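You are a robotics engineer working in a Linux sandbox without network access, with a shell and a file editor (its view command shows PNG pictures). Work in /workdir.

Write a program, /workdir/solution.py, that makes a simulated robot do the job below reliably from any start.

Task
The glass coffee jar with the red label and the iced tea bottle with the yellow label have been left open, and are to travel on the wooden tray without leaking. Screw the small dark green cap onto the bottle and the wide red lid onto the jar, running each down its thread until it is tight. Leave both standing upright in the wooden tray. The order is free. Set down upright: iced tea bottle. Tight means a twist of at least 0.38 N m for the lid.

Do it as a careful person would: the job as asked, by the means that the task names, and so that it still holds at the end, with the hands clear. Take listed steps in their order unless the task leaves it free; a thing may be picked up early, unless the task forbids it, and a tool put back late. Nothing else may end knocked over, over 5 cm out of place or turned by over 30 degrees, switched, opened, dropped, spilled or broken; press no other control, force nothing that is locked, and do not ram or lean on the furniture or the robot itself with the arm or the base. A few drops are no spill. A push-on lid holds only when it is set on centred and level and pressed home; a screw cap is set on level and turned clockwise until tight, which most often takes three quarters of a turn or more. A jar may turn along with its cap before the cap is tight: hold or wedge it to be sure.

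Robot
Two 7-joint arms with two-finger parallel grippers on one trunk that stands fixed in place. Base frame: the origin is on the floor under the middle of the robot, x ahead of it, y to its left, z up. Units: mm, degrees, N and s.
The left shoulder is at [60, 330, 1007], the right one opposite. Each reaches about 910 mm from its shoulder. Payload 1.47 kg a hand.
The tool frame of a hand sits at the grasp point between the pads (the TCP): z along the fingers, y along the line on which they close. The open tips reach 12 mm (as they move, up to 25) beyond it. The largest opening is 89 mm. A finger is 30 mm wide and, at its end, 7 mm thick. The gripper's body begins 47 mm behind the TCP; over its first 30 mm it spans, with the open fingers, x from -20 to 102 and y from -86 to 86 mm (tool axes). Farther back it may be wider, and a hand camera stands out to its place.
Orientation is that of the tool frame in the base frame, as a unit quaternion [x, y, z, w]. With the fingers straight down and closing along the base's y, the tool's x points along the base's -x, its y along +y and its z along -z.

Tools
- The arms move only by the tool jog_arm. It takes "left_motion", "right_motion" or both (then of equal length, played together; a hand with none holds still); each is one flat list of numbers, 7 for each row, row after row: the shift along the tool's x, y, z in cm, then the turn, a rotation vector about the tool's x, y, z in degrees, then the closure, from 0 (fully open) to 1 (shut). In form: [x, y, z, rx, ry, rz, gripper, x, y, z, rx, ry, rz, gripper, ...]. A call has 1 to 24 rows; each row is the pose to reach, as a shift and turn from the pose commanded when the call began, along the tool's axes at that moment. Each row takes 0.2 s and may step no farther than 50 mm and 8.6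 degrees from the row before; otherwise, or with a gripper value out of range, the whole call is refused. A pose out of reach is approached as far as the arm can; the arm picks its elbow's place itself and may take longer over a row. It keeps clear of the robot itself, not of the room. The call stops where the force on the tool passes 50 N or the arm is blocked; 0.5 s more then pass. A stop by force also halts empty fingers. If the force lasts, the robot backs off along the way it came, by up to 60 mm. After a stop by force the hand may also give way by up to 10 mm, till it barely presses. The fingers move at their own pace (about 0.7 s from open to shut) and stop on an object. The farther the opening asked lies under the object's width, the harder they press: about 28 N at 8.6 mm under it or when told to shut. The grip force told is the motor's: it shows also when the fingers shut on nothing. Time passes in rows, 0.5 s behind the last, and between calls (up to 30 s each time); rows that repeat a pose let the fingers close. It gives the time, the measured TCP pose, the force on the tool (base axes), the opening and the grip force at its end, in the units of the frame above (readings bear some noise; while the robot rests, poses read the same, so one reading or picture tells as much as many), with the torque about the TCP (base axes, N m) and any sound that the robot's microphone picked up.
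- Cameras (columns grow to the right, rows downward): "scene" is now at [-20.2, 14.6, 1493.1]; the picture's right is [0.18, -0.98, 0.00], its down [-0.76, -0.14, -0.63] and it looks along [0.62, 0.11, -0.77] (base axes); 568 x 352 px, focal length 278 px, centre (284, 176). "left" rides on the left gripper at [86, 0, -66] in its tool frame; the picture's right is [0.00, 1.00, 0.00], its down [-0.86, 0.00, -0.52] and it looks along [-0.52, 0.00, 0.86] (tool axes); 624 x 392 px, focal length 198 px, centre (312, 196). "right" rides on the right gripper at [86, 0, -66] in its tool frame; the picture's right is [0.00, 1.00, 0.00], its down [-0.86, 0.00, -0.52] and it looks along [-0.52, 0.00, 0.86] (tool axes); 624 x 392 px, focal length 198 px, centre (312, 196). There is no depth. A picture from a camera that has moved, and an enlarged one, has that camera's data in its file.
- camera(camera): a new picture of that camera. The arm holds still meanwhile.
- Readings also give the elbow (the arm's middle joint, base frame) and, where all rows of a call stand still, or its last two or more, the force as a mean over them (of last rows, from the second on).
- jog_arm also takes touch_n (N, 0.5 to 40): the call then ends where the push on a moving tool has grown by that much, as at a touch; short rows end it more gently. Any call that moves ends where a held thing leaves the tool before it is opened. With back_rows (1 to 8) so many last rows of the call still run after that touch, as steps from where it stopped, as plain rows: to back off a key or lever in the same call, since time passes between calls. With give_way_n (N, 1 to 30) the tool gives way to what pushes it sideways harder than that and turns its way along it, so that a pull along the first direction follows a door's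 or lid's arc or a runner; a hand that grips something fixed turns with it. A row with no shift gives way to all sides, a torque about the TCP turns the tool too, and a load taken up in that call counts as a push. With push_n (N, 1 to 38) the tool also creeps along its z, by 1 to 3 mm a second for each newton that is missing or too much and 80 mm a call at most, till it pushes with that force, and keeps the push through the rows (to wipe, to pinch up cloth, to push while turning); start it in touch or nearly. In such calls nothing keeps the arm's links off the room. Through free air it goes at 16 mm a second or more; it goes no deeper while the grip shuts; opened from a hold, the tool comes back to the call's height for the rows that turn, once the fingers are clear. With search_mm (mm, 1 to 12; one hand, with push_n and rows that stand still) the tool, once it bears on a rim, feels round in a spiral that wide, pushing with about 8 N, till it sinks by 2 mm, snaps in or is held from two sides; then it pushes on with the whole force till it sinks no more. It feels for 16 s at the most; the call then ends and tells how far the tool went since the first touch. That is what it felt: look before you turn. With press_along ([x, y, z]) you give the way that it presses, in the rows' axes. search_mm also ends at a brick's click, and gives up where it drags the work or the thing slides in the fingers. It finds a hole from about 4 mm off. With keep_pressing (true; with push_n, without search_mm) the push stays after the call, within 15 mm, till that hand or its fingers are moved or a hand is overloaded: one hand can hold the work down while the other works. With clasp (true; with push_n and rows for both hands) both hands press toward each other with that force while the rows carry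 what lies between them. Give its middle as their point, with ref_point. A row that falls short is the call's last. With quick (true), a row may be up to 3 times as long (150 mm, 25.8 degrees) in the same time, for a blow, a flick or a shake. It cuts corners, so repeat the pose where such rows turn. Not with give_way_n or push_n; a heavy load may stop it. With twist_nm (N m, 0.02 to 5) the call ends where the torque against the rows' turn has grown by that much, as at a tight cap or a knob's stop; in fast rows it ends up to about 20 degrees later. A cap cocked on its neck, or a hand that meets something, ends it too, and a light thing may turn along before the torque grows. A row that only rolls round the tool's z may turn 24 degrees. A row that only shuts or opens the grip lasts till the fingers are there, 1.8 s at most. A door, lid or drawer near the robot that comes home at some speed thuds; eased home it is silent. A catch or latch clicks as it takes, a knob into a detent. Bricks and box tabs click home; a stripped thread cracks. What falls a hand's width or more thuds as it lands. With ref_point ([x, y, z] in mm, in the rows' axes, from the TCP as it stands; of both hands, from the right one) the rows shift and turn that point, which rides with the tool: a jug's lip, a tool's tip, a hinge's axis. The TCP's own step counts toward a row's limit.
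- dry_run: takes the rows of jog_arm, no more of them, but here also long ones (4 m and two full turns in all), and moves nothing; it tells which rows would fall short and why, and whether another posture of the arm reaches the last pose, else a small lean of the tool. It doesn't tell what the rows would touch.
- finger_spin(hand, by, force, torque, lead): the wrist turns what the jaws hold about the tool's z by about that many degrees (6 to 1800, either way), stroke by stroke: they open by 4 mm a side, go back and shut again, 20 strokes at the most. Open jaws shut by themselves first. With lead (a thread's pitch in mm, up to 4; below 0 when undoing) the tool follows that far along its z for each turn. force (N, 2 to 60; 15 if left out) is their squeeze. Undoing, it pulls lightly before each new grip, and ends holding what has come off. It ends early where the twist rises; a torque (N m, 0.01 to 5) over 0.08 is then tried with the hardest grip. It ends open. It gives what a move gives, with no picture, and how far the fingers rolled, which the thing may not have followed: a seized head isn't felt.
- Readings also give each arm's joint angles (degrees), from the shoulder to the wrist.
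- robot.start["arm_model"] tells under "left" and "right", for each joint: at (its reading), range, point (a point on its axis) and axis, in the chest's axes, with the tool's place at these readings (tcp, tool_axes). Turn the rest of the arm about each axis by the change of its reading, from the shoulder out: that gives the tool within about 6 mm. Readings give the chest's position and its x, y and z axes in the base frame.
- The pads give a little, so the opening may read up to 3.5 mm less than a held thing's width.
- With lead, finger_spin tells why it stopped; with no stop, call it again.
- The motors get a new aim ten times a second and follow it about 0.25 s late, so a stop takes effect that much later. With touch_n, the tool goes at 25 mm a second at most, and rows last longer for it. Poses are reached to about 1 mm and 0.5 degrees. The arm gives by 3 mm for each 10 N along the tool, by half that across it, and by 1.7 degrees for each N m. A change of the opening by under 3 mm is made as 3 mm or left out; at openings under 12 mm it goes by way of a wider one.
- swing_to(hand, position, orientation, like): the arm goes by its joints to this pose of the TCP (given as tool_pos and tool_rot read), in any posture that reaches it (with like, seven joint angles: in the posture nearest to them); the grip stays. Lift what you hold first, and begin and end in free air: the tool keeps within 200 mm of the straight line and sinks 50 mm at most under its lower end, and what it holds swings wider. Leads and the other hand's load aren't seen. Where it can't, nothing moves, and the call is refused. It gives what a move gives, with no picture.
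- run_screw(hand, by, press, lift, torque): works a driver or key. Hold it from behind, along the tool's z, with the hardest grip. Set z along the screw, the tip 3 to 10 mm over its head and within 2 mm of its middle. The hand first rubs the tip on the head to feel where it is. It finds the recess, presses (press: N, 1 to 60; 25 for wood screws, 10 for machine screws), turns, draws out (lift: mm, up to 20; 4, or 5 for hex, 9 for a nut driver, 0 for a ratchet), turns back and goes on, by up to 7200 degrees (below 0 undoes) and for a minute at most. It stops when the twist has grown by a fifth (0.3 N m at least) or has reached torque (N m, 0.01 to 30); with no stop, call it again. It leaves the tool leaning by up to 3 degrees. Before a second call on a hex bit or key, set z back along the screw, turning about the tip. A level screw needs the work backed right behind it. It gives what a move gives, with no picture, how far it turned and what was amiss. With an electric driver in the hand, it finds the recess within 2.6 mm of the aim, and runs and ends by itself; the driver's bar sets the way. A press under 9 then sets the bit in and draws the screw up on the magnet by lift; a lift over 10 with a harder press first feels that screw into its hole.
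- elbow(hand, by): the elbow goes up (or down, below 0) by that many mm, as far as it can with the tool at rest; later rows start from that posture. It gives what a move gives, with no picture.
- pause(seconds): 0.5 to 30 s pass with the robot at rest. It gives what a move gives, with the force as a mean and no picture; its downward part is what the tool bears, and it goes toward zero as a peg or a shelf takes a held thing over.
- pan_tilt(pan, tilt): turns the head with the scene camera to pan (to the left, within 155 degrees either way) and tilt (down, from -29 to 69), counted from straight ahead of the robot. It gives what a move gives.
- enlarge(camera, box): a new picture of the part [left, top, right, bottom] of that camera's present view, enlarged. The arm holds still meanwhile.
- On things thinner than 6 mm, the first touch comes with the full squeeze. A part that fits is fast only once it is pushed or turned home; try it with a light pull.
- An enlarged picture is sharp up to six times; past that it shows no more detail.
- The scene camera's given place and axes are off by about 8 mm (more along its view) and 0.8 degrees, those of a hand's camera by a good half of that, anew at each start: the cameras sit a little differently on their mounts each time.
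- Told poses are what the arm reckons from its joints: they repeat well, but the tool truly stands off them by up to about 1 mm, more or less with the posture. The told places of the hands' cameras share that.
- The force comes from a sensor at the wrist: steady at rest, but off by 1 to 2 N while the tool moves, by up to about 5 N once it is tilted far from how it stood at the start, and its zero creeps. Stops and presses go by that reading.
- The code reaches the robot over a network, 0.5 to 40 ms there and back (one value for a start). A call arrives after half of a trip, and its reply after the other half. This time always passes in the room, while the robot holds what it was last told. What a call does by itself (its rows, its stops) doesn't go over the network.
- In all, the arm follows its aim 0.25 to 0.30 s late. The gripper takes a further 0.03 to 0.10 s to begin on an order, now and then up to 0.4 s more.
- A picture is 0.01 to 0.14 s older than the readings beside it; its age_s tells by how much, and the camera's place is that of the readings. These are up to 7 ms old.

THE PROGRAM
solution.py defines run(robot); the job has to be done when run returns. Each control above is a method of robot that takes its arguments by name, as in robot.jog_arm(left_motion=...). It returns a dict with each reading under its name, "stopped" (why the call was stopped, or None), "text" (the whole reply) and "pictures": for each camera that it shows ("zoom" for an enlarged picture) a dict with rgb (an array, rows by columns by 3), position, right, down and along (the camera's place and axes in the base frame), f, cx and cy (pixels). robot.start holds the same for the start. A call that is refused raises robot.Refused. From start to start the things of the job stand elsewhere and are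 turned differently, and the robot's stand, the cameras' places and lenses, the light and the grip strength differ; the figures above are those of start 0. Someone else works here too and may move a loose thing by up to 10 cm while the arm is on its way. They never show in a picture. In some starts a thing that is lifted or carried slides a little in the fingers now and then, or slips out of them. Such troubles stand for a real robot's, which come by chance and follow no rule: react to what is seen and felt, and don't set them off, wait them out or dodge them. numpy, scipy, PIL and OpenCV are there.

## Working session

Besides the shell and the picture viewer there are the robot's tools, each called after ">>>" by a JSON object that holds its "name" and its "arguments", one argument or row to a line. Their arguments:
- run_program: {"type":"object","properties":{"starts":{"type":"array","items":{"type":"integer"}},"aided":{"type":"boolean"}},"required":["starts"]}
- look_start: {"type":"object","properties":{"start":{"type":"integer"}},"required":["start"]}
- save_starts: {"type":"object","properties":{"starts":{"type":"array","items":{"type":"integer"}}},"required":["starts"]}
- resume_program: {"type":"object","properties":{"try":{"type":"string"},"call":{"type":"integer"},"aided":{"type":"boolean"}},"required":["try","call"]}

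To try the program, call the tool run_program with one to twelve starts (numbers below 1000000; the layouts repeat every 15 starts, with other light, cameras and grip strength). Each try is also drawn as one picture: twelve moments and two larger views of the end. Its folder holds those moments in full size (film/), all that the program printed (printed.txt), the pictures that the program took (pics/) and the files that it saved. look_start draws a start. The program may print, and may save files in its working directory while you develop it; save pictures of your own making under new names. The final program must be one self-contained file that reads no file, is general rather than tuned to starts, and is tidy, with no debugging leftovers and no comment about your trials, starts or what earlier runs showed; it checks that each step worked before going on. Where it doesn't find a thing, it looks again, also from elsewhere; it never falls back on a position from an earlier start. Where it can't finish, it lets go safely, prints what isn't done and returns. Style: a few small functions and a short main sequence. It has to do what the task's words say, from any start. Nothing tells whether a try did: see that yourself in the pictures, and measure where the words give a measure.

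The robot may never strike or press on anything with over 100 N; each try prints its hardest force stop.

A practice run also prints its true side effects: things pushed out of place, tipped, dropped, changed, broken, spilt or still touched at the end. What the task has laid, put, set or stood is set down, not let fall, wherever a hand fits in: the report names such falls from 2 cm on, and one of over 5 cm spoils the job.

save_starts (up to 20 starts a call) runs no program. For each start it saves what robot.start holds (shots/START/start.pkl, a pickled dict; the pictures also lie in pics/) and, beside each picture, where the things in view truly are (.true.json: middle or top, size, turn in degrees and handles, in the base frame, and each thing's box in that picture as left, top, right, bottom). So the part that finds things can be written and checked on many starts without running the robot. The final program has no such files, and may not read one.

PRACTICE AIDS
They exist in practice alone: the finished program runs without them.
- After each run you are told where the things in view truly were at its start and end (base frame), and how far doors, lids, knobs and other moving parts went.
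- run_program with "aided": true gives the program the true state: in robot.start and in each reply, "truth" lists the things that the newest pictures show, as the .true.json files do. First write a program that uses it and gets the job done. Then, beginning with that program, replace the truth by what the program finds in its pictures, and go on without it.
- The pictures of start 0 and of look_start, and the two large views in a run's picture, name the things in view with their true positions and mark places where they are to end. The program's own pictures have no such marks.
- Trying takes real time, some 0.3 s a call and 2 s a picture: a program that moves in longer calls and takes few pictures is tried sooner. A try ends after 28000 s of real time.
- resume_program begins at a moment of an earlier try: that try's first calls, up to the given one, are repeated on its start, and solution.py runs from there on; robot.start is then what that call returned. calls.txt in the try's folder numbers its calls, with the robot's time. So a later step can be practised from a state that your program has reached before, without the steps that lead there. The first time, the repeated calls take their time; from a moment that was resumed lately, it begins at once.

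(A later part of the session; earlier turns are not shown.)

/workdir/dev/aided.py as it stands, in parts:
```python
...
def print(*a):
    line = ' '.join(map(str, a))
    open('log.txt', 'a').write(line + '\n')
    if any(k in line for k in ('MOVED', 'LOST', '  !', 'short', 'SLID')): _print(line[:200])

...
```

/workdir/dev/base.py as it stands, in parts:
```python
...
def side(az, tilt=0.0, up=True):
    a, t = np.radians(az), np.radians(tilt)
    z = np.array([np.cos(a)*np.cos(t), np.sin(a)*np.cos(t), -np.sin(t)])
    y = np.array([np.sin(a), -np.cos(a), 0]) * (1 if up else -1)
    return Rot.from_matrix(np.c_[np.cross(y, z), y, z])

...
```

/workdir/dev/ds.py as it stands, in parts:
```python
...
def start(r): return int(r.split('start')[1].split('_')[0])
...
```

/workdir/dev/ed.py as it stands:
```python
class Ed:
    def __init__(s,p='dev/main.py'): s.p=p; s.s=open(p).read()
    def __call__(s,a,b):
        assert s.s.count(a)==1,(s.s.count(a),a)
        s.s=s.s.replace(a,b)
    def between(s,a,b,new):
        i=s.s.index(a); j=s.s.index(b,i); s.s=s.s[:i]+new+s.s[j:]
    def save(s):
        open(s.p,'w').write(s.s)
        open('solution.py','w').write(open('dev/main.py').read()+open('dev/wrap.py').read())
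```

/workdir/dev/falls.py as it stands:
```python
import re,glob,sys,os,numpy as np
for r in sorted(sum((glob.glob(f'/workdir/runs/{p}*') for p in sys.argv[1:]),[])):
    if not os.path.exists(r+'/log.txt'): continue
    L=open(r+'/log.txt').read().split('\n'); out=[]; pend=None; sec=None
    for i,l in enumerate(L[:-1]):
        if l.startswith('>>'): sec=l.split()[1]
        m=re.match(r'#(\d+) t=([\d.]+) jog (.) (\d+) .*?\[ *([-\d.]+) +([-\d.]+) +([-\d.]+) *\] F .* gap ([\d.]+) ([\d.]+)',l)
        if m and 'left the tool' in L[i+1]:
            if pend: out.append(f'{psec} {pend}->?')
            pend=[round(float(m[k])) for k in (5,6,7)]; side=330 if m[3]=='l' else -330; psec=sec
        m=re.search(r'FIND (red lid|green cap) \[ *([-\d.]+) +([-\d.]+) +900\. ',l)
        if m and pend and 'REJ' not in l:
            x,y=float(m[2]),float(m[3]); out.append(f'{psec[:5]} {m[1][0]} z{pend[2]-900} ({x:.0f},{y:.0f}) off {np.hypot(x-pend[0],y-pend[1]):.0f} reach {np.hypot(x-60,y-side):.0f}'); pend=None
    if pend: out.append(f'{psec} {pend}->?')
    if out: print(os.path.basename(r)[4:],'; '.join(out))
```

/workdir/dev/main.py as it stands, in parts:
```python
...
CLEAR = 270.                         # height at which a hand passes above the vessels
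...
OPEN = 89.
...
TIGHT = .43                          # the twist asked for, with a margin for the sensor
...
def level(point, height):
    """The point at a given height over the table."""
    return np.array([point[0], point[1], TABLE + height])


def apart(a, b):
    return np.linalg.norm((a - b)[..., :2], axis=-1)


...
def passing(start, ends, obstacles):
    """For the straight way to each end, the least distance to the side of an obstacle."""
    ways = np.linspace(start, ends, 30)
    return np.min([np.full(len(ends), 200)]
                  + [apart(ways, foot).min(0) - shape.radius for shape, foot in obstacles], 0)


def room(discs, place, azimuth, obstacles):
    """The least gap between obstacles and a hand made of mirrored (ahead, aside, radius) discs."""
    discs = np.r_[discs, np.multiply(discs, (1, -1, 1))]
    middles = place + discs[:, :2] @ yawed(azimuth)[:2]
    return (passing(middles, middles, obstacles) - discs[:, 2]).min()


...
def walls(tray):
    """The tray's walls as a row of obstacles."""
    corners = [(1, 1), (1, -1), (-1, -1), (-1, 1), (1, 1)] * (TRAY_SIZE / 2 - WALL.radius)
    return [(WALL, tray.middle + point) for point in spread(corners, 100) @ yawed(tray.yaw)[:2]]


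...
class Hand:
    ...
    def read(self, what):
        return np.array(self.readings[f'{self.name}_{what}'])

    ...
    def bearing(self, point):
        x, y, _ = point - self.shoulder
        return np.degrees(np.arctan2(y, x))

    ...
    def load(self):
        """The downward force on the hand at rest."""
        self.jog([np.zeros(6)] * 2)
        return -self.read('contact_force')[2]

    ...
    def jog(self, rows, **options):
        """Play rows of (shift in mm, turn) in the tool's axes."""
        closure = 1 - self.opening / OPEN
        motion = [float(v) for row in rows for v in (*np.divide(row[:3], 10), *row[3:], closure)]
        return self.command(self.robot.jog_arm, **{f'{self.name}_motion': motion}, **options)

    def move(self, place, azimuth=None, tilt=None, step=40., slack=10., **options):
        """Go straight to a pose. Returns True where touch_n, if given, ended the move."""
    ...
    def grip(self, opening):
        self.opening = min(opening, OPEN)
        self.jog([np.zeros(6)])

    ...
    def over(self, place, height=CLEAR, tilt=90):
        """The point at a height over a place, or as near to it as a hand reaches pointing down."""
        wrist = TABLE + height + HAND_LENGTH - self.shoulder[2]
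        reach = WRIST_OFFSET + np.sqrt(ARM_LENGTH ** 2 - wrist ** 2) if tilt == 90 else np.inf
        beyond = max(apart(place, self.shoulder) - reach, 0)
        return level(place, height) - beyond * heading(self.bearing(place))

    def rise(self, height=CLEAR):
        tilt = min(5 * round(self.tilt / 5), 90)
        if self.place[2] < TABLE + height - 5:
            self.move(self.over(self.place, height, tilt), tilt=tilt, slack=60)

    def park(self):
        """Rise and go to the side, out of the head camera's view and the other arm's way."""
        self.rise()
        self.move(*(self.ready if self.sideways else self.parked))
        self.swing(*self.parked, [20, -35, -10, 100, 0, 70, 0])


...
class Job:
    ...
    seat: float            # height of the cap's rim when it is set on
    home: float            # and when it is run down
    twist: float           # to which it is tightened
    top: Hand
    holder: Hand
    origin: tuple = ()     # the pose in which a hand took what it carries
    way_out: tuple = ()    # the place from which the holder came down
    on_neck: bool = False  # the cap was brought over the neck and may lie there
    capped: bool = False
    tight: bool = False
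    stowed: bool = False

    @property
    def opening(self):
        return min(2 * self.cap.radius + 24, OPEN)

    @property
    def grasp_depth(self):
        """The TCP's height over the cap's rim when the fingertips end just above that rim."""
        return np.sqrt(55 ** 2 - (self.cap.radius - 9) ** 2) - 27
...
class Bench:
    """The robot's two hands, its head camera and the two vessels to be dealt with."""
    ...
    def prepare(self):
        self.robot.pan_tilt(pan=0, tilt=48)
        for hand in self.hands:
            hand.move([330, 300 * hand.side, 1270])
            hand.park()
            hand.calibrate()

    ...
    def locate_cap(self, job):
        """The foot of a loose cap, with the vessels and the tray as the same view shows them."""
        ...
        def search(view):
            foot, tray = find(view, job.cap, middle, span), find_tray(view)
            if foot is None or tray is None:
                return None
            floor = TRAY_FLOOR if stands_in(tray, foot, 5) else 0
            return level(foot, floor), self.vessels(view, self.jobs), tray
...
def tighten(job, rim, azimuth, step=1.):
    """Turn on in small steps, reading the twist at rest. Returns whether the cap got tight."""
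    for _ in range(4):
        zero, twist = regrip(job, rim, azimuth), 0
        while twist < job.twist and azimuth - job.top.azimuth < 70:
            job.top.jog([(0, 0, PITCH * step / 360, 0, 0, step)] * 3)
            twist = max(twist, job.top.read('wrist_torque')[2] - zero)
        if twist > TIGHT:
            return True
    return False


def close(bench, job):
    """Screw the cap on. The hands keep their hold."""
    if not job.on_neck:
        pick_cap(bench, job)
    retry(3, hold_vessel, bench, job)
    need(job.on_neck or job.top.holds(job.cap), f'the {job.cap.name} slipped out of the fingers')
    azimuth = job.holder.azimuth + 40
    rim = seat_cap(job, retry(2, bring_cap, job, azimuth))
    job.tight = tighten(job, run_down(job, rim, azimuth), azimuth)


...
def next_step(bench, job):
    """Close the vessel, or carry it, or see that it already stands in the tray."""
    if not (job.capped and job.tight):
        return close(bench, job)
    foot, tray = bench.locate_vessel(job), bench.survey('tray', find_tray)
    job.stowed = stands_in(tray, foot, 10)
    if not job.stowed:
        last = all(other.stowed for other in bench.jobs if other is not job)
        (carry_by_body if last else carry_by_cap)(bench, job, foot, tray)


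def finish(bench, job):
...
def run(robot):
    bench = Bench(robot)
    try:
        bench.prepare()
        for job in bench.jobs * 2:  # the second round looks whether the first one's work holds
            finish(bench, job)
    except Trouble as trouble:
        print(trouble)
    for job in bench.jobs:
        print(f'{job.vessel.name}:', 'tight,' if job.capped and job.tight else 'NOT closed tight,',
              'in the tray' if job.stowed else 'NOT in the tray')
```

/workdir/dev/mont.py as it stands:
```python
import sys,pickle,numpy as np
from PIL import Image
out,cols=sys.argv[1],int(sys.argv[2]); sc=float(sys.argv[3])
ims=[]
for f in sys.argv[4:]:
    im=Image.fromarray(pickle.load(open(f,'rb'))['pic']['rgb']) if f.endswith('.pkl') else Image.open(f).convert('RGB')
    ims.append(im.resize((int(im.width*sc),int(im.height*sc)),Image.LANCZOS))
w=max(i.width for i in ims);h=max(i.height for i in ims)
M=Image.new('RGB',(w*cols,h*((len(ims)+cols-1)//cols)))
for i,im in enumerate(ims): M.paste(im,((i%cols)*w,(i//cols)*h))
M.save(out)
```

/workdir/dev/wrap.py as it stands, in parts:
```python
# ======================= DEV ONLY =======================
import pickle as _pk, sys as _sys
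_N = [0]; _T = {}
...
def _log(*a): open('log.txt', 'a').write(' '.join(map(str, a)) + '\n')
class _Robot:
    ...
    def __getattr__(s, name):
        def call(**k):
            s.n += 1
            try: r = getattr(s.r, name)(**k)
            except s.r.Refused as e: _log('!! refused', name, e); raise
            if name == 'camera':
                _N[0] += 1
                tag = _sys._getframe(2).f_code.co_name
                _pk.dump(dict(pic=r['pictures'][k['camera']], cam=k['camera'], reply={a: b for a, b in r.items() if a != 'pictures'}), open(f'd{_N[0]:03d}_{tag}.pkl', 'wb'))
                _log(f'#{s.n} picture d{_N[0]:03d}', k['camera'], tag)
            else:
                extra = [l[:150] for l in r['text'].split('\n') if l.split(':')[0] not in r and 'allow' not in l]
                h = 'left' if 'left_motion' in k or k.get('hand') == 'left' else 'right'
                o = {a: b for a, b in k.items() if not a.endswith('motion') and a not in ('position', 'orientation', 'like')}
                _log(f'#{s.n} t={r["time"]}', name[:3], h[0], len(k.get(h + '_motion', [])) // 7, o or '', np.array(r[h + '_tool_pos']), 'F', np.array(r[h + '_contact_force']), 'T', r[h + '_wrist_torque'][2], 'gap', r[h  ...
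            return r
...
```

```bash
cd /workdir; python - <<'E'
import pickle
s=pickle.load(open('shots/0/start.pkl','rb'))
for h in 'left','right':
    m=s['arm_model'][h]; print(h,m['range'],m['at'])
E
grep -h -A14 ">> pick_cap" runs/036_start17[89]/log.txt runs/036_start18[0-3]/log.txt | grep "touch_n" | cut -c1-140
```

```text
left [[-175.0, 175.0], [-116.0, 118.0], [-175.0, 175.0], [-3.0, 181.0], [-175.0, 175.0], [-95.0, 178.0], [-175.0, 175.0]] [37.96, -14.96, 4.62, 84.6, 1.27, 110.33, -137.13]
right [[-175.0, 175.0], [-116.0, 118.0], [-175.0, 175.0], [-3.0, 181.0], [-175.0, 175.0], [-95.0, 178.0], [-175.0, 175.0]] [49.69, -17.6, -6.05, 79.52, -2.11, 117.96, -137.06]
#19 t=36.3 jog r 20 {'touch_n': 6} [ 437.9 -168.9  970.7] F [-0.3  0.1  0. ] T -0.02 gap 64.9 0.0  q [-18, -14, 38, 128, 10, 64, 113] 
#147 t=220.1 jog l 21 {'touch_n': 6} [503.  269.3 968.9] F [-0.3  0.  -0.2] T -0.01 gap 88.7 0.1  q [6, -4, 2, 121, 0, 63, 0] 
#19 t=34.0 jog r 21 {'touch_n': 6} [ 436.2 -219.1  968.9] F [-0.1 -0.1 -0.2] T 0.01 gap 64.8 0.0  q [3, -15, 12, 132, 3, 63, 17] 
#147 t=221.0 jog l 20 {'touch_n': 6} [383.9 218.8 970.1] F [0.5 0.2 0.4] T 0.01 gap 88.8 0.0  q [-17, -30, 32, 140, 16, 67, 85] 
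#19 t=35.3 jog r 20 {'touch_n': 6} [ 491.2 -269.6  969.5] F [ 0.  -0.2  0.1] T 0.01 gap 64.7 0.1  q [16, -6, -8, 124, -1, 63, -19] 
#149 t=228.1 jog l 21 {'touch_n': 6} [460.7 168.8 969.6] F [-0.1 -0.3  0.2] T 0.0 gap 88.9 0.0  q [11, -7, 10, 124, 2, 63, 0] 
#19 t=35.9 jog r 20 {'touch_n': 6} [ 437.7 -221.3  969.4] F [ 0.1 -0.2  0.2] T 0.01 gap 64.9 0.1  q [6, -15, 9, 132, 3, 63, 8] 
#152 t=232.2 jog l 20 {'touch_n': 6} [541.2 220.2 970.5] F [-0.3  0.3  0. ] T 0.01 gap 88.9 0.1  q [17, 5, -4, 111, 0, 65, -41] 
#19 t=35.9 jog r 21 {'touch_n': 6} [ 439.8 -220.2  969.8] F [-0.2  0.1  0. ] T 0.01 gap 64.8 0.2  q [-10, -15, 24, 131, 7, 64, 82] 
#150 t=232.3 jog l 21 {'touch_n': 6} [410.5 220.7 969.6] F [ 0.3 -0.2  0. ] T 0.0 gap 88.3 0.0  q [-16, -23, 30, 136, 12, 65, 78] 
#19 t=34.0 jog r 21 {'touch_n': 6} [ 390.4 -167.8  969.2] F [-0.2 -0.2  0.4] T 0.0 gap 64.8 0.0  q [12, -20, 13, 136, 5, 64, -5] 
#155 t=234.6 jog l 20 {'touch_n': 6} [467.  265.4 970.6] F [ 0.3 -0.4  0. ] T 0.0 gap 88.8 0.0  q [-16, -12, 24, 128, 5, 63, 97] 
```

```bash
cd /workdir; cat > /tmp/e4.py <<'E'
import sys; sys.path.insert(0,'dev')
from ed import Ed
e=Ed()
e('''def pick_cap(bench, job):
    """Take the cap from above and wait with it at the side."""
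    hand, cap = job.top, job.cap
    discs = (0, 20, 36), (0, job.opening / 2 + 30, 12), (60, 0, 10), (95, 0, 18)
    foot, vessels, tray = bench.locate_cap(job)
    obstacles, straight = vessels + walls(tray), hand.bearing(foot)
''','''def top_azimuth(job, foot, obstacles):
    """How to turn the hand over a cap so that its fingers and its camera's view are free."""
    fingers = (0, 20, 36), (0, job.opening / 2 + 30, 12)
    discs, straight = fingers + ((35, 0, 25), (60, 0, 10), (95, 0, 18)), job.top.bearing(foot)

    def merit(turn):
        return min(room(discs, foot, straight + turn, obstacles), 45) - .03 * abs(turn)
    return straight + max(range(-170, 171, 10), key=merit)


def pick_cap(bench, job):
    """Take the cap from above and wait with it at the side."""
    hand, cap = job.top, job.cap
    foot, vessels, tray = bench.locate_cap(job)
    obstacles = vessels + walls(tray)
''')
e('''    azimuth = max(straight + np.arange(-150, 151, 10),
                  key=lambda a: min(room(discs, foot, a, obstacles), 45) - .03 * abs(a - straight))
''','''    azimuth = top_azimuth(job, foot, obstacles)
''')
e.save()
E
python /tmp/e4.py
cat > dev/x_resume.py <<'E'

# DEV: go on from parked hands; the bottle only
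def run(robot):
    robot = _Robot(robot)
    bench = Bench(robot)
    for h in bench.hands: h.grip(OPEN)
    bench.prepare()
    finish(bench, bench.jobs[0])
    print([(j.capped, j.tight, j.stowed) for j in bench.jobs])
E
cat dev/main.py dev/wrap.py dev/x_resume.py > solution.py
cat > dev/az_eval.py <<'E'
import sys,glob,json,numpy as np
sys.path.insert(0,'dev')
from main import *
class R: start={}
b=Bench(R())
import re
for s in range(15):
    t=json.load(open(glob.glob(f'shots/{s}/pics/*scene.true.json')[0]))
    print(str(t)[:600]); break
E
python dev/az_eval.py; sed -n 1,25p dev/plan_eval.py
```

```text
{'time_s': 0.0, 'things': [{'name': 'iced tea bottle', 'centre': [549.0, -119.0, 1001.0], 'size': [66.0, 66.0, 203.0], 'yaw': 117.0, 'tilt': 0, 'foot_top_z': [900.0, 1103.0], 'box': [359, 102, 397, 173]}, {'name': 'coffee jar', 'centre': [544.0, 20.0, 981.0], 'size': [80.0, 80.0, 163.0], 'yaw': 59.0, 'tilt': 0, 'foot_top_z': [900.0, 1063.0], 'box': [308, 109, 340, 170]}, {'name': 'tray', 'top': [780.0, -50.0, 909.0], 'size': [428.0, 278.0], 'yaw': -90.0}, {'name': 'lid', 'centre': [460.0, 170.0, 913.0], 'size': [66.0, 65.0, 26.0], 'yaw': -90.0, 'tilt': 0, 'foot_top_z': [900.0, 926.0], 'box': [
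import sys,glob,json,numpy as np
sys.path.insert(0,'/workdir/dev')
from main import *
np.set_printoptions(precision=0,suppress=True)
L,R=Hand(None,'left',{}),Hand(None,'right',{})
for s in range(15):
    t=json.load(open(glob.glob(f'/workdir/shots/{s}/**/*scene*.true.json',recursive=True)[0]))['things']
    g=lambda n:[x for x in t if x['name'].startswith(n)][0]
    b,j=level(g('iced')['centre'],0),level(g('coffee')['centre'],0); tray=Tray(np.array(g('tray')['top']),g('tray')['yaw'])
    sb=tray_spot(tray,R,b,[(JAR,j)]); o=[(BOTTLE,sb)]; sj=tray_spot(tray,R,j,o); a0,a1=side_azimuth(R,j,o),side_azimuth(R,sj,o)
    gap=min(room(LEVEL_HAND,j+(sj-j)*k,a0+(a1-a0)*k,o) for k in np.linspace(0,1,20))
    print(s,'yaw',tray.yaw,'B',sb[:2],'pass %.0f'%passing(b,sb[None],[(JAR,j)])[0],'J',sj[:2],'apart %.0f az %.0f->%.0f gap %.0f reach %.0f wrist %.0f'%(apart(sb,sj),a0,a1,gap,apart(sj,R.shoulder),apart(sj-247*heading(a1),R.shoulder)))
```

>>> {"name": "resume_program", "arguments": {
  "try": "036_start177",
  "call": 34
}}

```text
start 177: the program ran to its end; ended at 350 s after 194 calls; force stops 0; side effects: none; picture: runs/037_start177/film.png
truly, at the start (base frame, mm): iced tea bottle middle [408.0, -42.0, 1001.0], turned -116.0 degrees; coffee jar middle [525.0, 193.0, 981.0], turned -3.0 degrees; tray top [743.0, 92.0, 909.0], turned -92.0 degrees; lid middle [440.0, -170.0, 907.0], turned -90.0 degrees; lid middle [397.0, 270.0, 913.0], turned -90.0 degrees
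truly, at the end (base frame, mm): iced tea bottle middle [671.0, -38.0, 1010.0], turned -131.0 degrees; coffee jar middle [525.0, 193.0, 981.0], turned -3.0 degrees; tray top [743.0, 92.0, 909.0], turned -92.0 degrees; lid middle [397.0, 270.0, 913.0], turned -90.0 degrees; spray bottle trigger middle [789.0, 445.0, 1125.0], turned to -0.0 degrees (shut 0.0, open 20.0); sponge middle [650.0, 410.0, 916.0]
truly, parts that move: spray bottle trigger turns from 0 (shut) to 20 (open) degrees: -0 at the start, -0 to -0 on the way, -0 at the end
iced tea bottle: the green cap lay upside down
[(np.True_, True, np.True_), (False, False, False)]
```

```bash
cd /workdir; cp dev/main.py dev/main_v8.py; cat > dev/x_drop.py <<'E'

# DEV: scatter both caps near the tray and the vessels, then run the program proper
def run(robot):
    rng = np.random.default_rng(int(robot.start['pictures']['scene']['rgb'].sum()))
    robot = _Robot(robot)
    bench = Bench(robot); bench.prepare()
    vessels = bench.obstacles()
    for job in bench.jobs:
        hand = job.top
        try:
            pick_cap(bench, job)
            while True:
                p = level((rng.uniform(500, 660), hand.side * rng.uniform(20, 330)), CLEAR)
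                if apart(hand.over(p), p) < 1 and passing(p, p[None], vessels)[0] > 45: break
            hand.move(p)
            hand.opening = OPEN; hand.jog([(0, 0, 0, 0, 0, 0), (15, 0, 0, 0, 5, 0), (30, 0, 0, 0, 10, 0)])
        except Trouble: pass
        hand.grip(OPEN); hand.rise(); hand.park()
    _log('!! staged')
    for job in bench.jobs * 2: finish(bench, job)
    print([int(j.capped and j.tight and j.stowed) for j in bench.jobs])
_print, _seen = print, []
def print(*a):
    t = ' '.join(map(str, a))[:70]
    if t not in _seen: _seen.append(t); _print(t)
E
cat dev/main.py dev/wrap.py dev/x_drop.py > solution.py
```

```text
(no output)
```

>>> {"name": "run_program", "arguments": {
  "starts": [0,2,5,6,8,9,11,12,14,7]
}}

```text
start 0: the program ran to its end; ended at 631 s after 423 calls; force stops 0; side effects: iced tea/cap was dropped, not set down; coffee jar/cap was dropped, not set down; picture: runs/038_start0/film.png
truly, at the start (base frame, mm): iced tea bottle middle [549.0, -119.0, 1001.0], turned 117.0 degrees; coffee jar middle [544.0, 20.0, 981.0], turned 59.0 degrees; tray top [780.0, -50.0, 909.0], turned -90.0 degrees; lid middle [460.0, 170.0, 913.0], turned -90.0 degrees; lid middle [490.0, -270.0, 907.0], turned -90.0 degrees
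truly, at the end (base frame, mm): iced tea bottle middle [708.0, -182.0, 1010.0], turned 106.0 degrees; coffee jar middle [708.0, -11.0, 990.0], turned 47.0 degrees; tray top [780.0, -50.0, 909.0], turned -90.0 degrees; lid middle [708.0, -182.0, 1108.0], turned -59.0 degrees
truly, parts that move: spray bottle trigger turns from 0 (shut) to 20 (open) degrees: -0 at the start, -0 to -0 on the way, -0 at the end
iced tea bottle: the green cap lay upside down
coffee jar: the red lid lay upside down
[1, 1]

start 2: the program ran to its end; ended at 1030 s after 624 calls; force stops 0; side effects: none; picture: runs/038_start2/film.png
truly, at the start (base frame, mm): iced tea bottle middle [407.0, -137.0, 1001.0], turned -142.0 degrees; coffee jar middle [393.0, 90.0, 981.0], turned 41.0 degrees; tray top [754.0, -10.0, 909.0], turned 112.0 degrees; lid middle [408.0, 220.0, 913.0], turned -90.0 degrees; lid middle [440.0, -220.0, 907.0], turned -90.0 degrees
truly, at the end (base frame, mm): iced tea bottle middle [728.0, -162.0, 1010.0], turned -158.0 degrees; coffee jar middle [393.0, 90.0, 981.0], turned 41.0 degrees; tray top [754.0, -10.0, 909.0], turned 112.0 degrees; lid middle [593.0, 371.0, 929.0], turned 50.0 degrees; lid middle [728.0, -162.0, 1108.0], turned -89.0 degrees; sponge middle [651.0, 360.0, 916.0]; spray bottle trigger middle [800.0, 395.0, 1125.0], turned to -0.0 degrees (shut 0.0, open 20.0)
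truly, parts that move: spray bottle trigger turns from 0 (shut) to 20 (open) degrees: -0 at the start, -0 to -0 on the way, -0 at the end
iced tea bottle: right arm: stopped in row 10 (right hand): the held t
iced tea bottle: right arm: stopped in row 5 (right hand): the held th
iced tea bottle: the green cap lay upside down
coffee jar: the red lid is not where it was
[1, 0]

start 5: the program ran to its end; ended at 613 s after 391 calls; force stops 0; side effects: coffee jar/cap was dropped, not set down; iced tea/cap was dropped, not set down; picture: runs/038_start5/film.png
truly, at the start (base frame, mm): iced tea bottle middle [557.0, -110.0, 1001.0], turned -147.0 degrees; coffee jar middle [529.0, 20.0, 981.0], turned -174.0 degrees; tray top [817.0, -90.0, 909.0], turned -91.0 degrees; lid middle [543.0, 170.0, 913.0], turned -90.0 degrees; lid middle [440.0, -270.0, 907.0], turned -90.0 degrees; sponge middle [650.0, 310.0, 916.0]
truly, at the end (base frame, mm): iced tea bottle middle [747.0, -218.0, 1010.0], turned -164.0 degrees; coffee jar middle [749.0, -62.0, 990.0], turned 169.0 degrees; tray top [817.0, -90.0, 909.0], turned -91.0 degrees; lid middle [747.0, -218.0, 1108.0], turned 147.0 degrees; sponge middle [650.0, 310.0, 916.0]
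truly, parts that move: spray bottle trigger turns from 0 (shut) to 20 (open) degrees: -0 at the start, -0 to -0 on the way, -0 at the end
coffee jar: the red lid lay upside down
[1, 1]

start 6: the program ran to its end; ended at 648 s after 445 calls; force stops 0; side effects: iced tea/cap was dropped, not set down; coffee jar/cap was dropped, not set down; picture: runs/038_start6/film.png
truly, at the start (base frame, mm): iced tea bottle middle [528.0, -80.0, 1001.0], turned 95.0 degrees; coffee jar middle [541.0, 41.0, 981.0], turned -170.0 degrees; tray top [798.0, 0.0, 909.0], turned -90.0 degrees; lid middle [440.0, -220.0, 907.0], turned -90.0 degrees
truly, at the end (base frame, mm): iced tea bottle middle [725.0, -124.0, 1010.0], turned 84.0 degrees; coffee jar middle [541.0, 41.0, 981.0], turned -170.0 degrees; tray top [798.0, 0.0, 909.0], turned -90.0 degrees; lid middle [609.0, 316.0, 930.0], turned -72.0 degrees; sponge middle [650.0, 360.0, 916.0]; lid middle [725.0, -124.0, 1108.0], turned 9.0 degrees
truly, parts that move: spray bottle trigger turns from 0 (shut) to 20 (open) degrees: -0 at the start, -0 to -0 on the way, -0 at the end
coffee jar: the red lid is not where it was
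[1, 0]

start 8: the program ran to its end; ended at 523 s after 334 calls; force stops 0; side effects: iced tea/cap was dropped, not set down; coffee jar/cap was dropped, not set down; picture: runs/038_start8/film.png
truly, at the start (base frame, mm): iced tea bottle middle [528.0, -81.0, 1001.0], turned -159.0 degrees; coffee jar middle [440.0, 151.0, 981.0], turned -141.0 degrees; tray top [760.0, 41.0, 909.0], turned -90.0 degrees; lid middle [440.0, -220.0, 907.0], turned -90.0 degrees; lid middle [440.0, 261.0, 913.0], turned -90.0 degrees
truly, at the end (base frame, mm): iced tea bottle middle [690.0, -88.0, 1010.0], turned -169.0 degrees; coffee jar middle [685.0, 98.0, 990.0], turned -164.0 degrees; tray top [760.0, 41.0, 909.0], turned -90.0 degrees; sponge middle [650.0, 360.0, 916.0]; lid middle [690.0, -88.0, 1108.0], turned -166.0 degrees; lid middle [685.0, 98.0, 1063.0], turned 173.0 degrees
truly, parts that move: spray bottle trigger turns from 0 (shut) to 20 (open) degrees: -0 at the start, -0 to -0 on the way, -0 at the end
[1, 1]

start 9: the program ran to its end; ended at 507 s after 344 calls; force stops 0; side effects: iced tea/cap was dropped, not set down; coffee jar/cap was dropped, not set down; picture: runs/038_start9/film.png
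truly, at the start (base frame, mm): iced tea bottle middle [370.0, -149.0, 1001.0], turned 47.0 degrees; coffee jar middle [443.0, -20.0, 981.0], turned 115.0 degrees; tray top [760.0, -92.0, 909.0], turned -90.0 degrees; lid middle [440.0, 128.0, 913.0], turned -90.0 degrees; lid middle [440.0, -270.0, 907.0], turned -90.0 degrees; sponge middle [650.0, 310.0, 916.0]
truly, at the end (base frame, mm): iced tea bottle middle [689.0, -224.0, 1010.0], turned 27.0 degrees; coffee jar middle [701.0, -65.0, 990.0], turned 91.0 degrees; tray top [760.0, -92.0, 909.0], turned -90.0 degrees; lid middle [689.0, -224.0, 1108.0], turned 177.0 degrees; sponge middle [650.0, 310.0, 916.0]
truly, parts that move: spray bottle trigger turns from 0 (shut) to 20 (open) degrees: -0 at the start, -0 to -0 on the way, -0 at the end
[1, 1]

start 11: the program ran to its end; ended at 441 s after 276 calls; force stops 0; side effects: iced tea/cap on the floor; coffee jar/cap was dropped, not set down; iced tea/cap was dropped, not set down; picture: runs/038_start11/film.png
truly, at the start (base frame, mm): iced tea bottle middle [414.0, -124.0, 1001.0], turned 57.0 degrees; coffee jar middle [384.0, 34.0, 981.0], turned -19.0 degrees; tray top [736.0, -43.0, 909.0], turned -83.0 degrees; lid middle [390.0, -270.0, 907.0], turned -90.0 degrees; lid middle [454.0, 170.0, 913.0], turned -90.0 degrees
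truly, at the end (base frame, mm): iced tea bottle middle [414.0, -124.0, 1001.0], turned 57.0 degrees; coffee jar middle [641.0, 76.0, 990.0], turned 1.0 degrees; tray top [736.0, -43.0, 909.0], turned -83.0 degrees; sponge middle [600.0, 310.0, 916.0]; lid middle [641.0, 76.0, 1063.0], turned -158.0 degrees
truly, parts that move: spray bottle trigger turns from 0 (shut) to 20 (open) degrees: -0 at the start, -0 to -0 on the way, -0 at the end
iced tea bottle: the green cap is nowhere to be seen
coffee jar: the red lid lay upside down
[0, 1]

start 12: the program ran to its end; ended at 657 s after 431 calls; force stops 0; side effects: coffee jar/cap was dropped, not set down; iced tea/cap was dropped, not set down; picture: runs/038_start12/film.png
truly, at the start (base frame, mm): iced tea bottle middle [408.0, -42.0, 1001.0], turned -116.0 degrees; coffee jar middle [525.0, 193.0, 981.0], turned -3.0 degrees; tray top [743.0, 92.0, 909.0], turned -92.0 degrees; lid middle [397.0, 270.0, 913.0], turned -90.0 degrees; lid middle [440.0, -170.0, 907.0], turned -90.0 degrees
truly, at the end (base frame, mm): iced tea bottle middle [662.0, -40.0, 1010.0], turned -131.0 degrees; coffee jar middle [669.0, 159.0, 990.0], turned -15.0 degrees; tray top [743.0, 92.0, 909.0], turned -92.0 degrees; lid middle [669.0, 159.0, 1063.0], turned 14.0 degrees; spray bottle trigger middle [789.0, 445.0, 1125.0], turned to -0.0 degrees (shut 0.0, open 20.0); sponge middle [650.0, 410.0, 916.0]
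truly, parts that move: spray bottle trigger turns from 0 (shut) to 20 (open) degrees: -0 at the start, -0 to -0 on the way, -0 at the end
coffee jar: left arm: stopped in row 9 (left hand): the held thing lef
coffee jar: left arm: stopped in row 12 (left hand): the held thing le
coffee jar: the red lid lay upside down
[1, 1]

start 14: the program ran to its end; ended at 642 s after 420 calls; force stops 0; side effects: coffee jar/cap was dropped, not set down; iced tea/cap was dropped, not set down; picture: runs/038_start14/film.png
truly, at the start (base frame, mm): iced tea bottle middle [372.0, -60.0, 1001.0], turned -165.0 degrees; coffee jar middle [420.0, 77.0, 981.0], turned -67.0 degrees; tray top [734.0, 25.0, 909.0], turned 3.0 degrees; lid middle [440.0, -220.0, 907.0], turned -90.0 degrees; lid middle [382.0, 220.0, 913.0], turned -90.0 degrees
truly, at the end (base frame, mm): iced tea bottle middle [609.0, -51.0, 1010.0], turned 179.0 degrees; coffee jar middle [621.0, 94.0, 990.0], turned -81.0 degrees; tray top [734.0, 25.0, 909.0], turned 3.0 degrees; spray bottle trigger middle [774.0, 395.0, 1125.0], turned to -0.0 degrees (shut 0.0, open 20.0); lid middle [621.0, 94.0, 1063.0], turned 119.0 degrees; lid middle [609.0, -51.0, 1108.0], turned -9.0 degrees; sponge middle [650.0, 360.0, 916.0]; spray bottle middle [762.0, 360.0, 1035.0], turned -110.0 degrees
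truly, parts that move: spray bottle trigger turns from 0 (shut) to 20 (open) degrees: -0 at the start, -0 to -0 on the way, -0 at the end
iced tea bottle: the green cap lay upside down
coffee jar: the red lid lay upside down
[1, 1]

start 7: the program ran to its end; ended at 931 s after 555 calls; force stops 0; side effects: iced tea/cap was dropped, not set down; coffee jar/cap was dropped, not set down; picture: runs/038_start7/film.png
truly, at the start (base frame, mm): iced tea bottle middle [433.0, -85.0, 1001.0], turned 45.0 degrees; coffee jar middle [431.0, 145.0, 981.0], turned -3.0 degrees; tray top [793.0, -4.0, 909.0], turned 180.0 degrees; lid middle [440.0, 266.0, 913.0], turned -90.0 degrees; lid middle [440.0, -220.0, 907.0], turned -90.0 degrees
truly, at the end (base frame, mm): iced tea bottle middle [433.0, -85.0, 1001.0], turned 45.0 degrees; coffee jar middle [663.0, 68.0, 990.0], turned -2.0 degrees; tray top [793.0, -4.0, 909.0], turned 180.0 degrees; sponge middle [650.0, 360.0, 916.0]; lid middle [663.0, 68.0, 1063.0], turned -174.0 degrees
truly, parts that move: spray bottle trigger turns from 0 (shut) to 20 (open) degrees: -0 at the start, -0 to -0 on the way, -0 at the end
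iced tea bottle: the right arm fell short
coffee jar: the red lid lay upside down
[0, 1]
```

```bash
cd /workdir; for s in 2 6 7; do echo == $s; n=$(grep -n "not where it was\|fell short" runs/038_start$s/log.txt | awk -F: -v st=$(grep -n staged runs/038_start$s/log.txt | cut -d: -f1) '$1>st{print $1; exit}'); sed -n "$((n-13)),$((n))p" runs/038_start$s/log.txt | cut -c1-130 | grep -v "TRAY\|FIND iced\|FIND coffee"; done
```

```text
== 2
   FIND red lid [618.  385.5 900. ] q=0.52  
   FIND green cap [ 758.  -167.7 1096. ] q=0.59  
   FIND green cap [ 758.  -167.7 1096. ] q=0.59  
#269 t=406.8 jog l 1  [ 399.9  379.5 1250.1] F [ 0.  -0.2  0.6] T 0.03 gap 88.8 0.0  q [3, -41, -10, 115, 2, 77, -16] 
#270 t=408.6 jog l 6  [ 618.1  385.4 1169.1] F [ 0.2 -0.5  0.2] T 0.0 gap 88.8 0.0  q [0, 27, -9, 46, 4, 107, -2] 
#271 picture d039 left approach_cap
   FIND red lid [590.  369.1 900. ] q=0.46  shift [-28.  -16.5   0. ]
#272 t=409.6 jog l 1  [ 590.3  368.8 1168.7] F [ 0.1 -0.4 -1. ] T 0.0 gap 88.8 0.1  q [2, 17, -9, 62, 3, 101, 0] 
#273 t=418.1 jog l 20 {'touch_n': 6} [590.  369.6 972.1] F [-0.2 -0.6  0.3] T 0.01 gap 88.8 0.1  q [3, 12, -8, 102, 2, 66, 0] 
#274 picture d040 left approach_cap
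   FIND red lid [579.3 374.8 900. ] q=0.24 REJECTED shift [-10.7   5.8   0. ]
!! pick_cap Trouble('the red lid is not where it was')
== 6
#183 t=273.3 jog r 1  [ 400.  -380.2 1249.3] F [ 0.   0.2 -0.8] T 0.0 gap 65.1 0.0  q [3, -41, -10, 115, 2, 77, -17] 
#184 t=274.1 swi r 0 {'hand': 'right'} [ 400.  -380.3 1250.3] F [ 0.   0.1 -0.9] T 0.01 gap 65.1 0.0  q [3, -41, -10, 115, 2, 77, 
>> pick_cap
#185 picture d027 scene survey
   FIND red lid [645.9 342.1 900. ] q=0.42  
   FIND green cap [ 741.1 -123.4 1096. ] q=0.57  
   FIND green cap [ 741.1 -123.4 1096. ] q=0.57  
#186 t=275.9 jog l 1  [ 400.   380.1 1249.9] F [-0.4  1.7 -0.1] T -0.16 gap 88.9 0.0  q [3, -41, -10, 115, 1, 76, -16] 
#187 t=278.8 jog l 12  [ 627.   340.5 1170.7] F [-0.5  0.1  0.2] T -0.03 gap 88.9 0.1  q [-4, 30, 5, 42, -2, 109, 61] 
#188 picture d028 left approach_cap
   FIND red lid [609.1 311.4 900. ] q=0.40  shift [-36.8 -30.7   0. ]
!! pick_cap Trouble('the red lid is not where it was')
== 7
!! staged
>> pick_cap
#51 picture d010 scene survey
   FIND green cap [ 797.5 -123.4  900. ] q=0.48  
#52 t=88.8 jog r 1  [ 400.1 -380.  1249.9] F [-0.9 -0.2 -0.1] T 0.0 gap 64.5 0.0  q [3, -41, -10, 115, 2, 77, -16] 
#53 t=92.1 jog r 13  [ 607.4 -176.  1170. ] F [ 0.4  0.  -0.8] T 0.0 gap 64.5 0.1  q [20, 30, -9, 42, 5, 108, -72] 
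#54 picture d011 right approach_cap
   FIND green cap [ 765.2 -112.8  909. ] q=0.43  shift [-32.2  10.6   0. ]
#55 t=93.2 jog r 1  [ 602.1 -164.  1171.3] F [ 0.4  0.2 -0.6] T 0.0 gap 64.5 0.0  q [21, 30, -8, 41, 5, 109, -70] 
#56 t=98.4 jog r 13 {'touch_n': 6} [ 669.1 -143.2 1089.4] F [-0.1 -0.1 -0.1] T 0.0 gap 64.5 0.1  q [18, 50, -7, 22, 5, 108, -70] 
!! pick_cap Trouble('the right arm fell short')
```

```bash
cd /workdir; python dev/mont.py /tmp/m.png 2 1.1 runs/038_start2/d039*.pkl runs/038_start2/d040*.pkl runs/038_start6/d028*.pkl runs/038_start7/d011*.pkl
```

```text
(no output)
```

View /tmp/m.png

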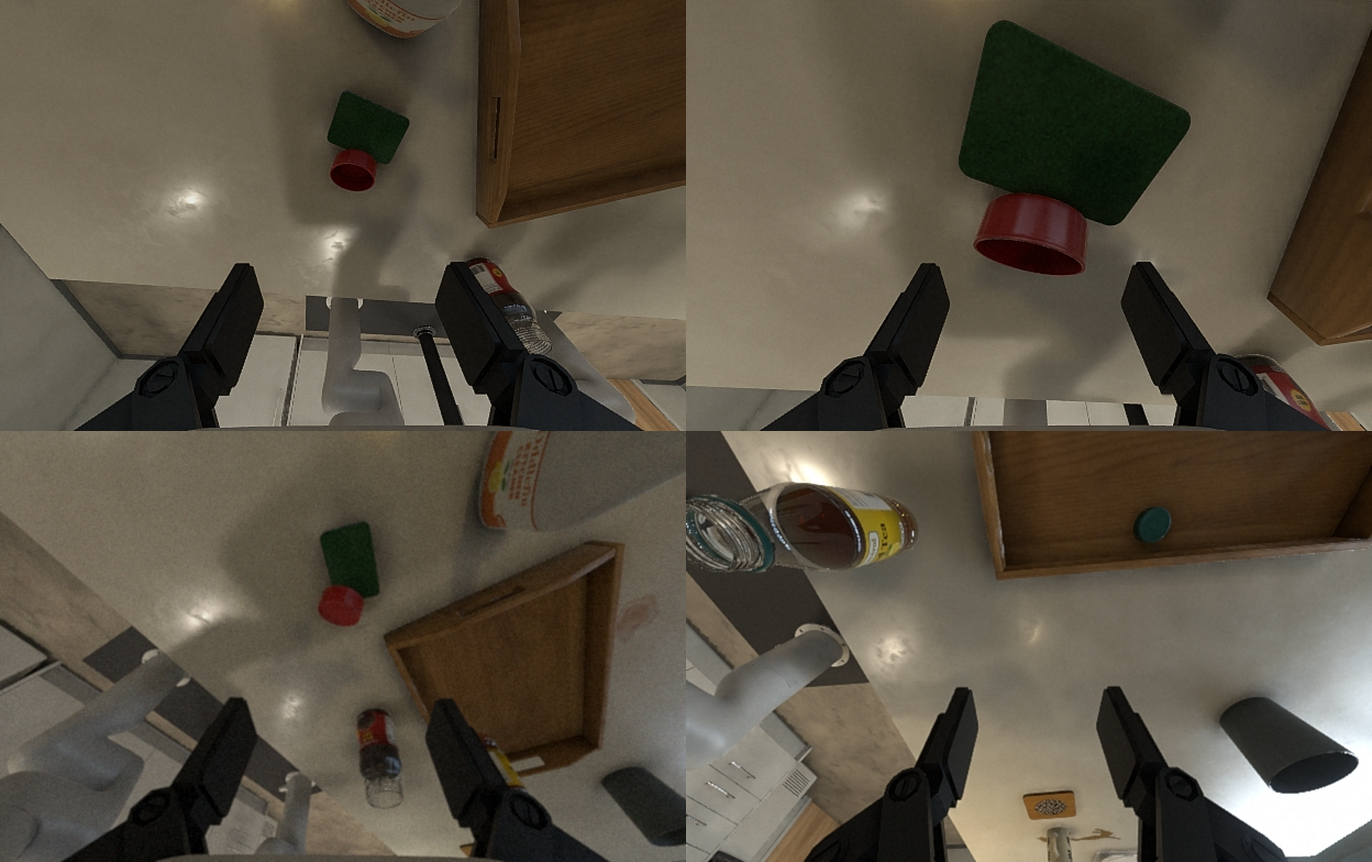

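```bash
cd /workdir; python dev/falls.py 033 035 036 | cut -c1-200; echo; grep -l "not where it was" runs/0{15,16,17,18,19,2?,30,31,32,33,35,36}_*/printed.txt 2>/dev/null | tr '\n' ' '; echo; python - <<'E'
import glob,re,numpy as np,os
for r in sorted(glob.glob('runs/0[123]*')):
    n=int(os.path.basename(r)[:3])
    if n<17 or n in (34,38) or not os.path.exists(r+'/log.txt'): continue
    t=open(r+'/log.txt').read()
    if 'fooled' in t: continue
    big=[(m[1],round(float(np.hypot(float(m[2]),float(m[3]))))) for m in re.finditer(r'FIND (\w+ \w+).*?q=[\d.]+ +shift \[ *([-\d.]+) +([-\d.]+)',t) if np.hypot(float(m[2]),float(m[3]))>36]
    if big: print(os.path.basename(r),big[:4])
E
```

```text
start165 pick_ r z271 (487,499) off 99 reach 459
start167 stow [395, 89, 1075]->?
start173 stow [441, 151, 1074]->?
start174 hold_ r z350 (456,442) off 824 reach 868
start177 pick_ g z271 (633,-155) off 211 reach 600
start187 pick_ g z271 (380,-431) off 105 reach 335; put_b g z51 (424,-425) off 7 reach 376

runs/015_start101/printed.txt runs/015_start103/printed.txt runs/015_start104/printed.txt runs/015_start105/printed.txt runs/018_start121/printed.txt runs/023_start122/printed.txt runs/023_start123/printed.txt runs/023_start124/printed.txt runs/023_start125/printed.txt runs/023_start135/printed.txt runs/023_start136/printed.txt runs/024_start122/printed.txt runs/024_start125/printed.txt runs/024_start135/printed.txt runs/025_start147/printed.txt runs/031_start137/printed.txt runs/036_start177/printed.txt 
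018_start121 [('coffee jar', 41), ('coffee jar', 63), ('coffee jar', 40), ('coffee jar', 63)]
025_start147 [('iced tea', 97), ('iced tea', 99), ('iced tea', 97), ('iced tea', 96)]
031_start137 [('coffee jar', 127), ('coffee jar', 126), ('coffee jar', 126), ('coffee jar', 127)]
```

```bash
cd /workdir; grep -oh "\['[^]]*\]" runs/03[3-8]_*/log.txt | sed 's/[0-9.]\+/N/g' | sort | uniq -c | sort -rn | head; python - <<'E'
import pickle,glob,re,numpy as np
d=pickle.load(open(sorted(glob.glob('runs/036_start178/d02*.pkl'))[0],'rb')); print([k for k in d['reply']])
mx=0
for f in glob.glob('runs/03[356]_*/log.txt'):
    for m in re.finditer(r'F \[ *([-\d.]+) +([-\d.]+) +([-\d.]+) *\]',open(f).read()):
        mx=max(mx,np.linalg.norm([float(v) for v in m.groups()]))
print('largest force read',round(mx,1))
E
python dev/logstat.py 036 | head -12 | sed 's/\[[^]]*\]//g' | cut -c1-130; sed -n 655,692p dev/main.py; python -m pyflakes dev/main.py 2>&1 | head -3; grep -n "open(\|import " dev/main.py
```

```text
['stopped', 'text', 'taken']
largest force read 12.0
start177 g22        [pick_cap Trouble('the g
start178 g29 seat 221.1 4str 22st T0.53 z217.9 | seat 166.3S 4str 17st T0.61 z164.2 |
start179 g29 seat 221.8 4str 23st T0.61 z217.7 | seat 166.2S 4str 20st T0.66 z163.6 |
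start180 g28 seat 222.2S 4str 22st T0.49 z218.0 | seat 168.8S 4str 19st T0.60 z167.3 |
start181 g28 seat 221.2 4str 21st T0.52 z217.8 | seat 165.6S 4str 20st T0.65 z164.7 |
start182 g20 seat 220.9 4str 25st T0.48 z218.5 | seat 165.7S 4str 23st T0.60 z164.0 |
start183 g22 seat 218.1 4str 27st T0.51 z218.7 | seat 166.5 4str 19st T0.60 z165.7 |
start184 g28 seat 221.6 4str 25st T0.65 z219.0 | seat 165.4S 4str 18st T0.62 z165.1 |
start185 g28 seat 221.4 4str 23st T0.56 z218.4 | seat 166.7S 4str 18st T0.63 z164.1 |
start186 g29 seat 218.4S 4str 24st T0.47 z218.6 | seat 165.9S 4str 19st T0.65 z163.2 |
start187 g28      seat 219.1S 4str 22st T0.70 z219.3 | seat 162.4S 4str 15st T0.61 z164.8 |
start188 g28 seat 222.3S 4str 26st T0.54 z219.4 | seat 166.4 4str 19st T0.63 z164.8 | 


def top_azimuth(job, foot, obstacles):
    """How to turn the hand over a cap so that its fingers and its camera's view are free."""
    fingers = (0, 20, 36), (0, job.opening / 2 + 30, 12)
    discs, straight = fingers + ((35, 0, 25), (60, 0, 10), (95, 0, 18)), job.top.bearing(foot)

    def merit(turn):
        return min(room(discs, foot, straight + turn, obstacles), 45) - .03 * abs(turn)
    return straight + max(range(-170, 171, 10), key=merit)


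def pick_cap(bench, job):
    """Take the cap from above and wait with it at the side."""
    hand, cap = job.top, job.cap
    foot, vessels, tray = bench.locate_cap(job)
    obstacles = vessels + walls(tray)
    for shape, place in vessels:
        if passing(hand.over(foot), foot[None], [(shape, place)])[0] < 45:
            if shape is not job.vessel:
                raise Stuck(f'the {shape.name} stands in the way of the {cap.name}')
            make_room(bench, job, foot, [o for o in obstacles if o[0] is not shape])
            raise Trouble(f'the {cap.name} lay against the {shape.name}')
    azimuth = top_azimuth(job, foot, obstacles)
    hand.grip(job.opening)
    foot, wrong_way_up = approach_cap(job, foot, azimuth)
    take_cap(job, foot, azimuth)
    if wrong_way_up:
        right_cap(job, obstacles)
        raise Trouble(f'the {cap.name} lay upside down')
    hand.rise()
    hand.move([480, 400 * hand.side, TABLE + CLEAR], 0)


# ---------------------------------------------------------------- screwing it on

def bring_cap(job, azimuth):
    """Hold the cap at the neck. Returns the way from the TCP to the middle of its rim."""
python3.13: No module named pyflakes
6:from collections import namedtuple
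7:from dataclasses import dataclass
9:import cv2
10:import numpy as np
11:from scipy.spatial.transform import Rotation
```

```bash
cd /workdir; cat > /tmp/e5.py <<'E'
import sys; sys.path.insert(0,'dev')
s=open('dev/wrap.py').read()
s=s.replace("extra = [l[:150] for l in r['text'].split('\\n') if l.split(':')[0] not in r and 'allow' not in l]",
 "extra = [l[:150] for l in r['text'].split('\\n') if (l.split(':')[0] not in s.start or re.search('sound|thud|crack|click|heard', l)) and 'allow' not in l]")
s=s.replace("import pickle as _pk, sys as _sys","import pickle as _pk, sys as _sys, re")
open('dev/wrap.py','w').write(s)
from ed import Ed
e=Ed()
e('''    capped: bool = False
    tight: bool = False
    stowed: bool = False
''','''    capped: bool = False   # the cap held against a pull
    reached: float = 0.    # the twist that it took
    stowed: bool = False

    @property
    def closed(self):
        return self.capped and self.reached > TIGHT
''')
e('''reading the twist at rest. Returns whether the cap got tight."""''','''reading the twist at rest. Returns the twist reached."""''')
e('''        if twist > TIGHT:
            return True
    return False
''','''        if twist > TIGHT:
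            break
    return twist
''')
e("job.tight = tighten(","job.reached = tighten(")
e("    if not (job.capped and job.tight):\n","    if not job.closed:\n")
e('''        print(f'{job.vessel.name}:', 'tight,' if job.capped and job.tight else 'NOT closed tight,',
''','''        print(f'{job.vessel.name}:',
              f'tight at {job.reached:.2f} N m,' if job.closed else 'NOT closed tight,',
''')
e.save()
E
python /tmp/e5.py; grep -n "\.tight\b" dev/main.py; grep -c "re.search('sound" dev/wrap.py; awk 'length>100' dev/main.py; python -c "import ast;ast.parse(open('solution.py').read())"
```

```text
1
```

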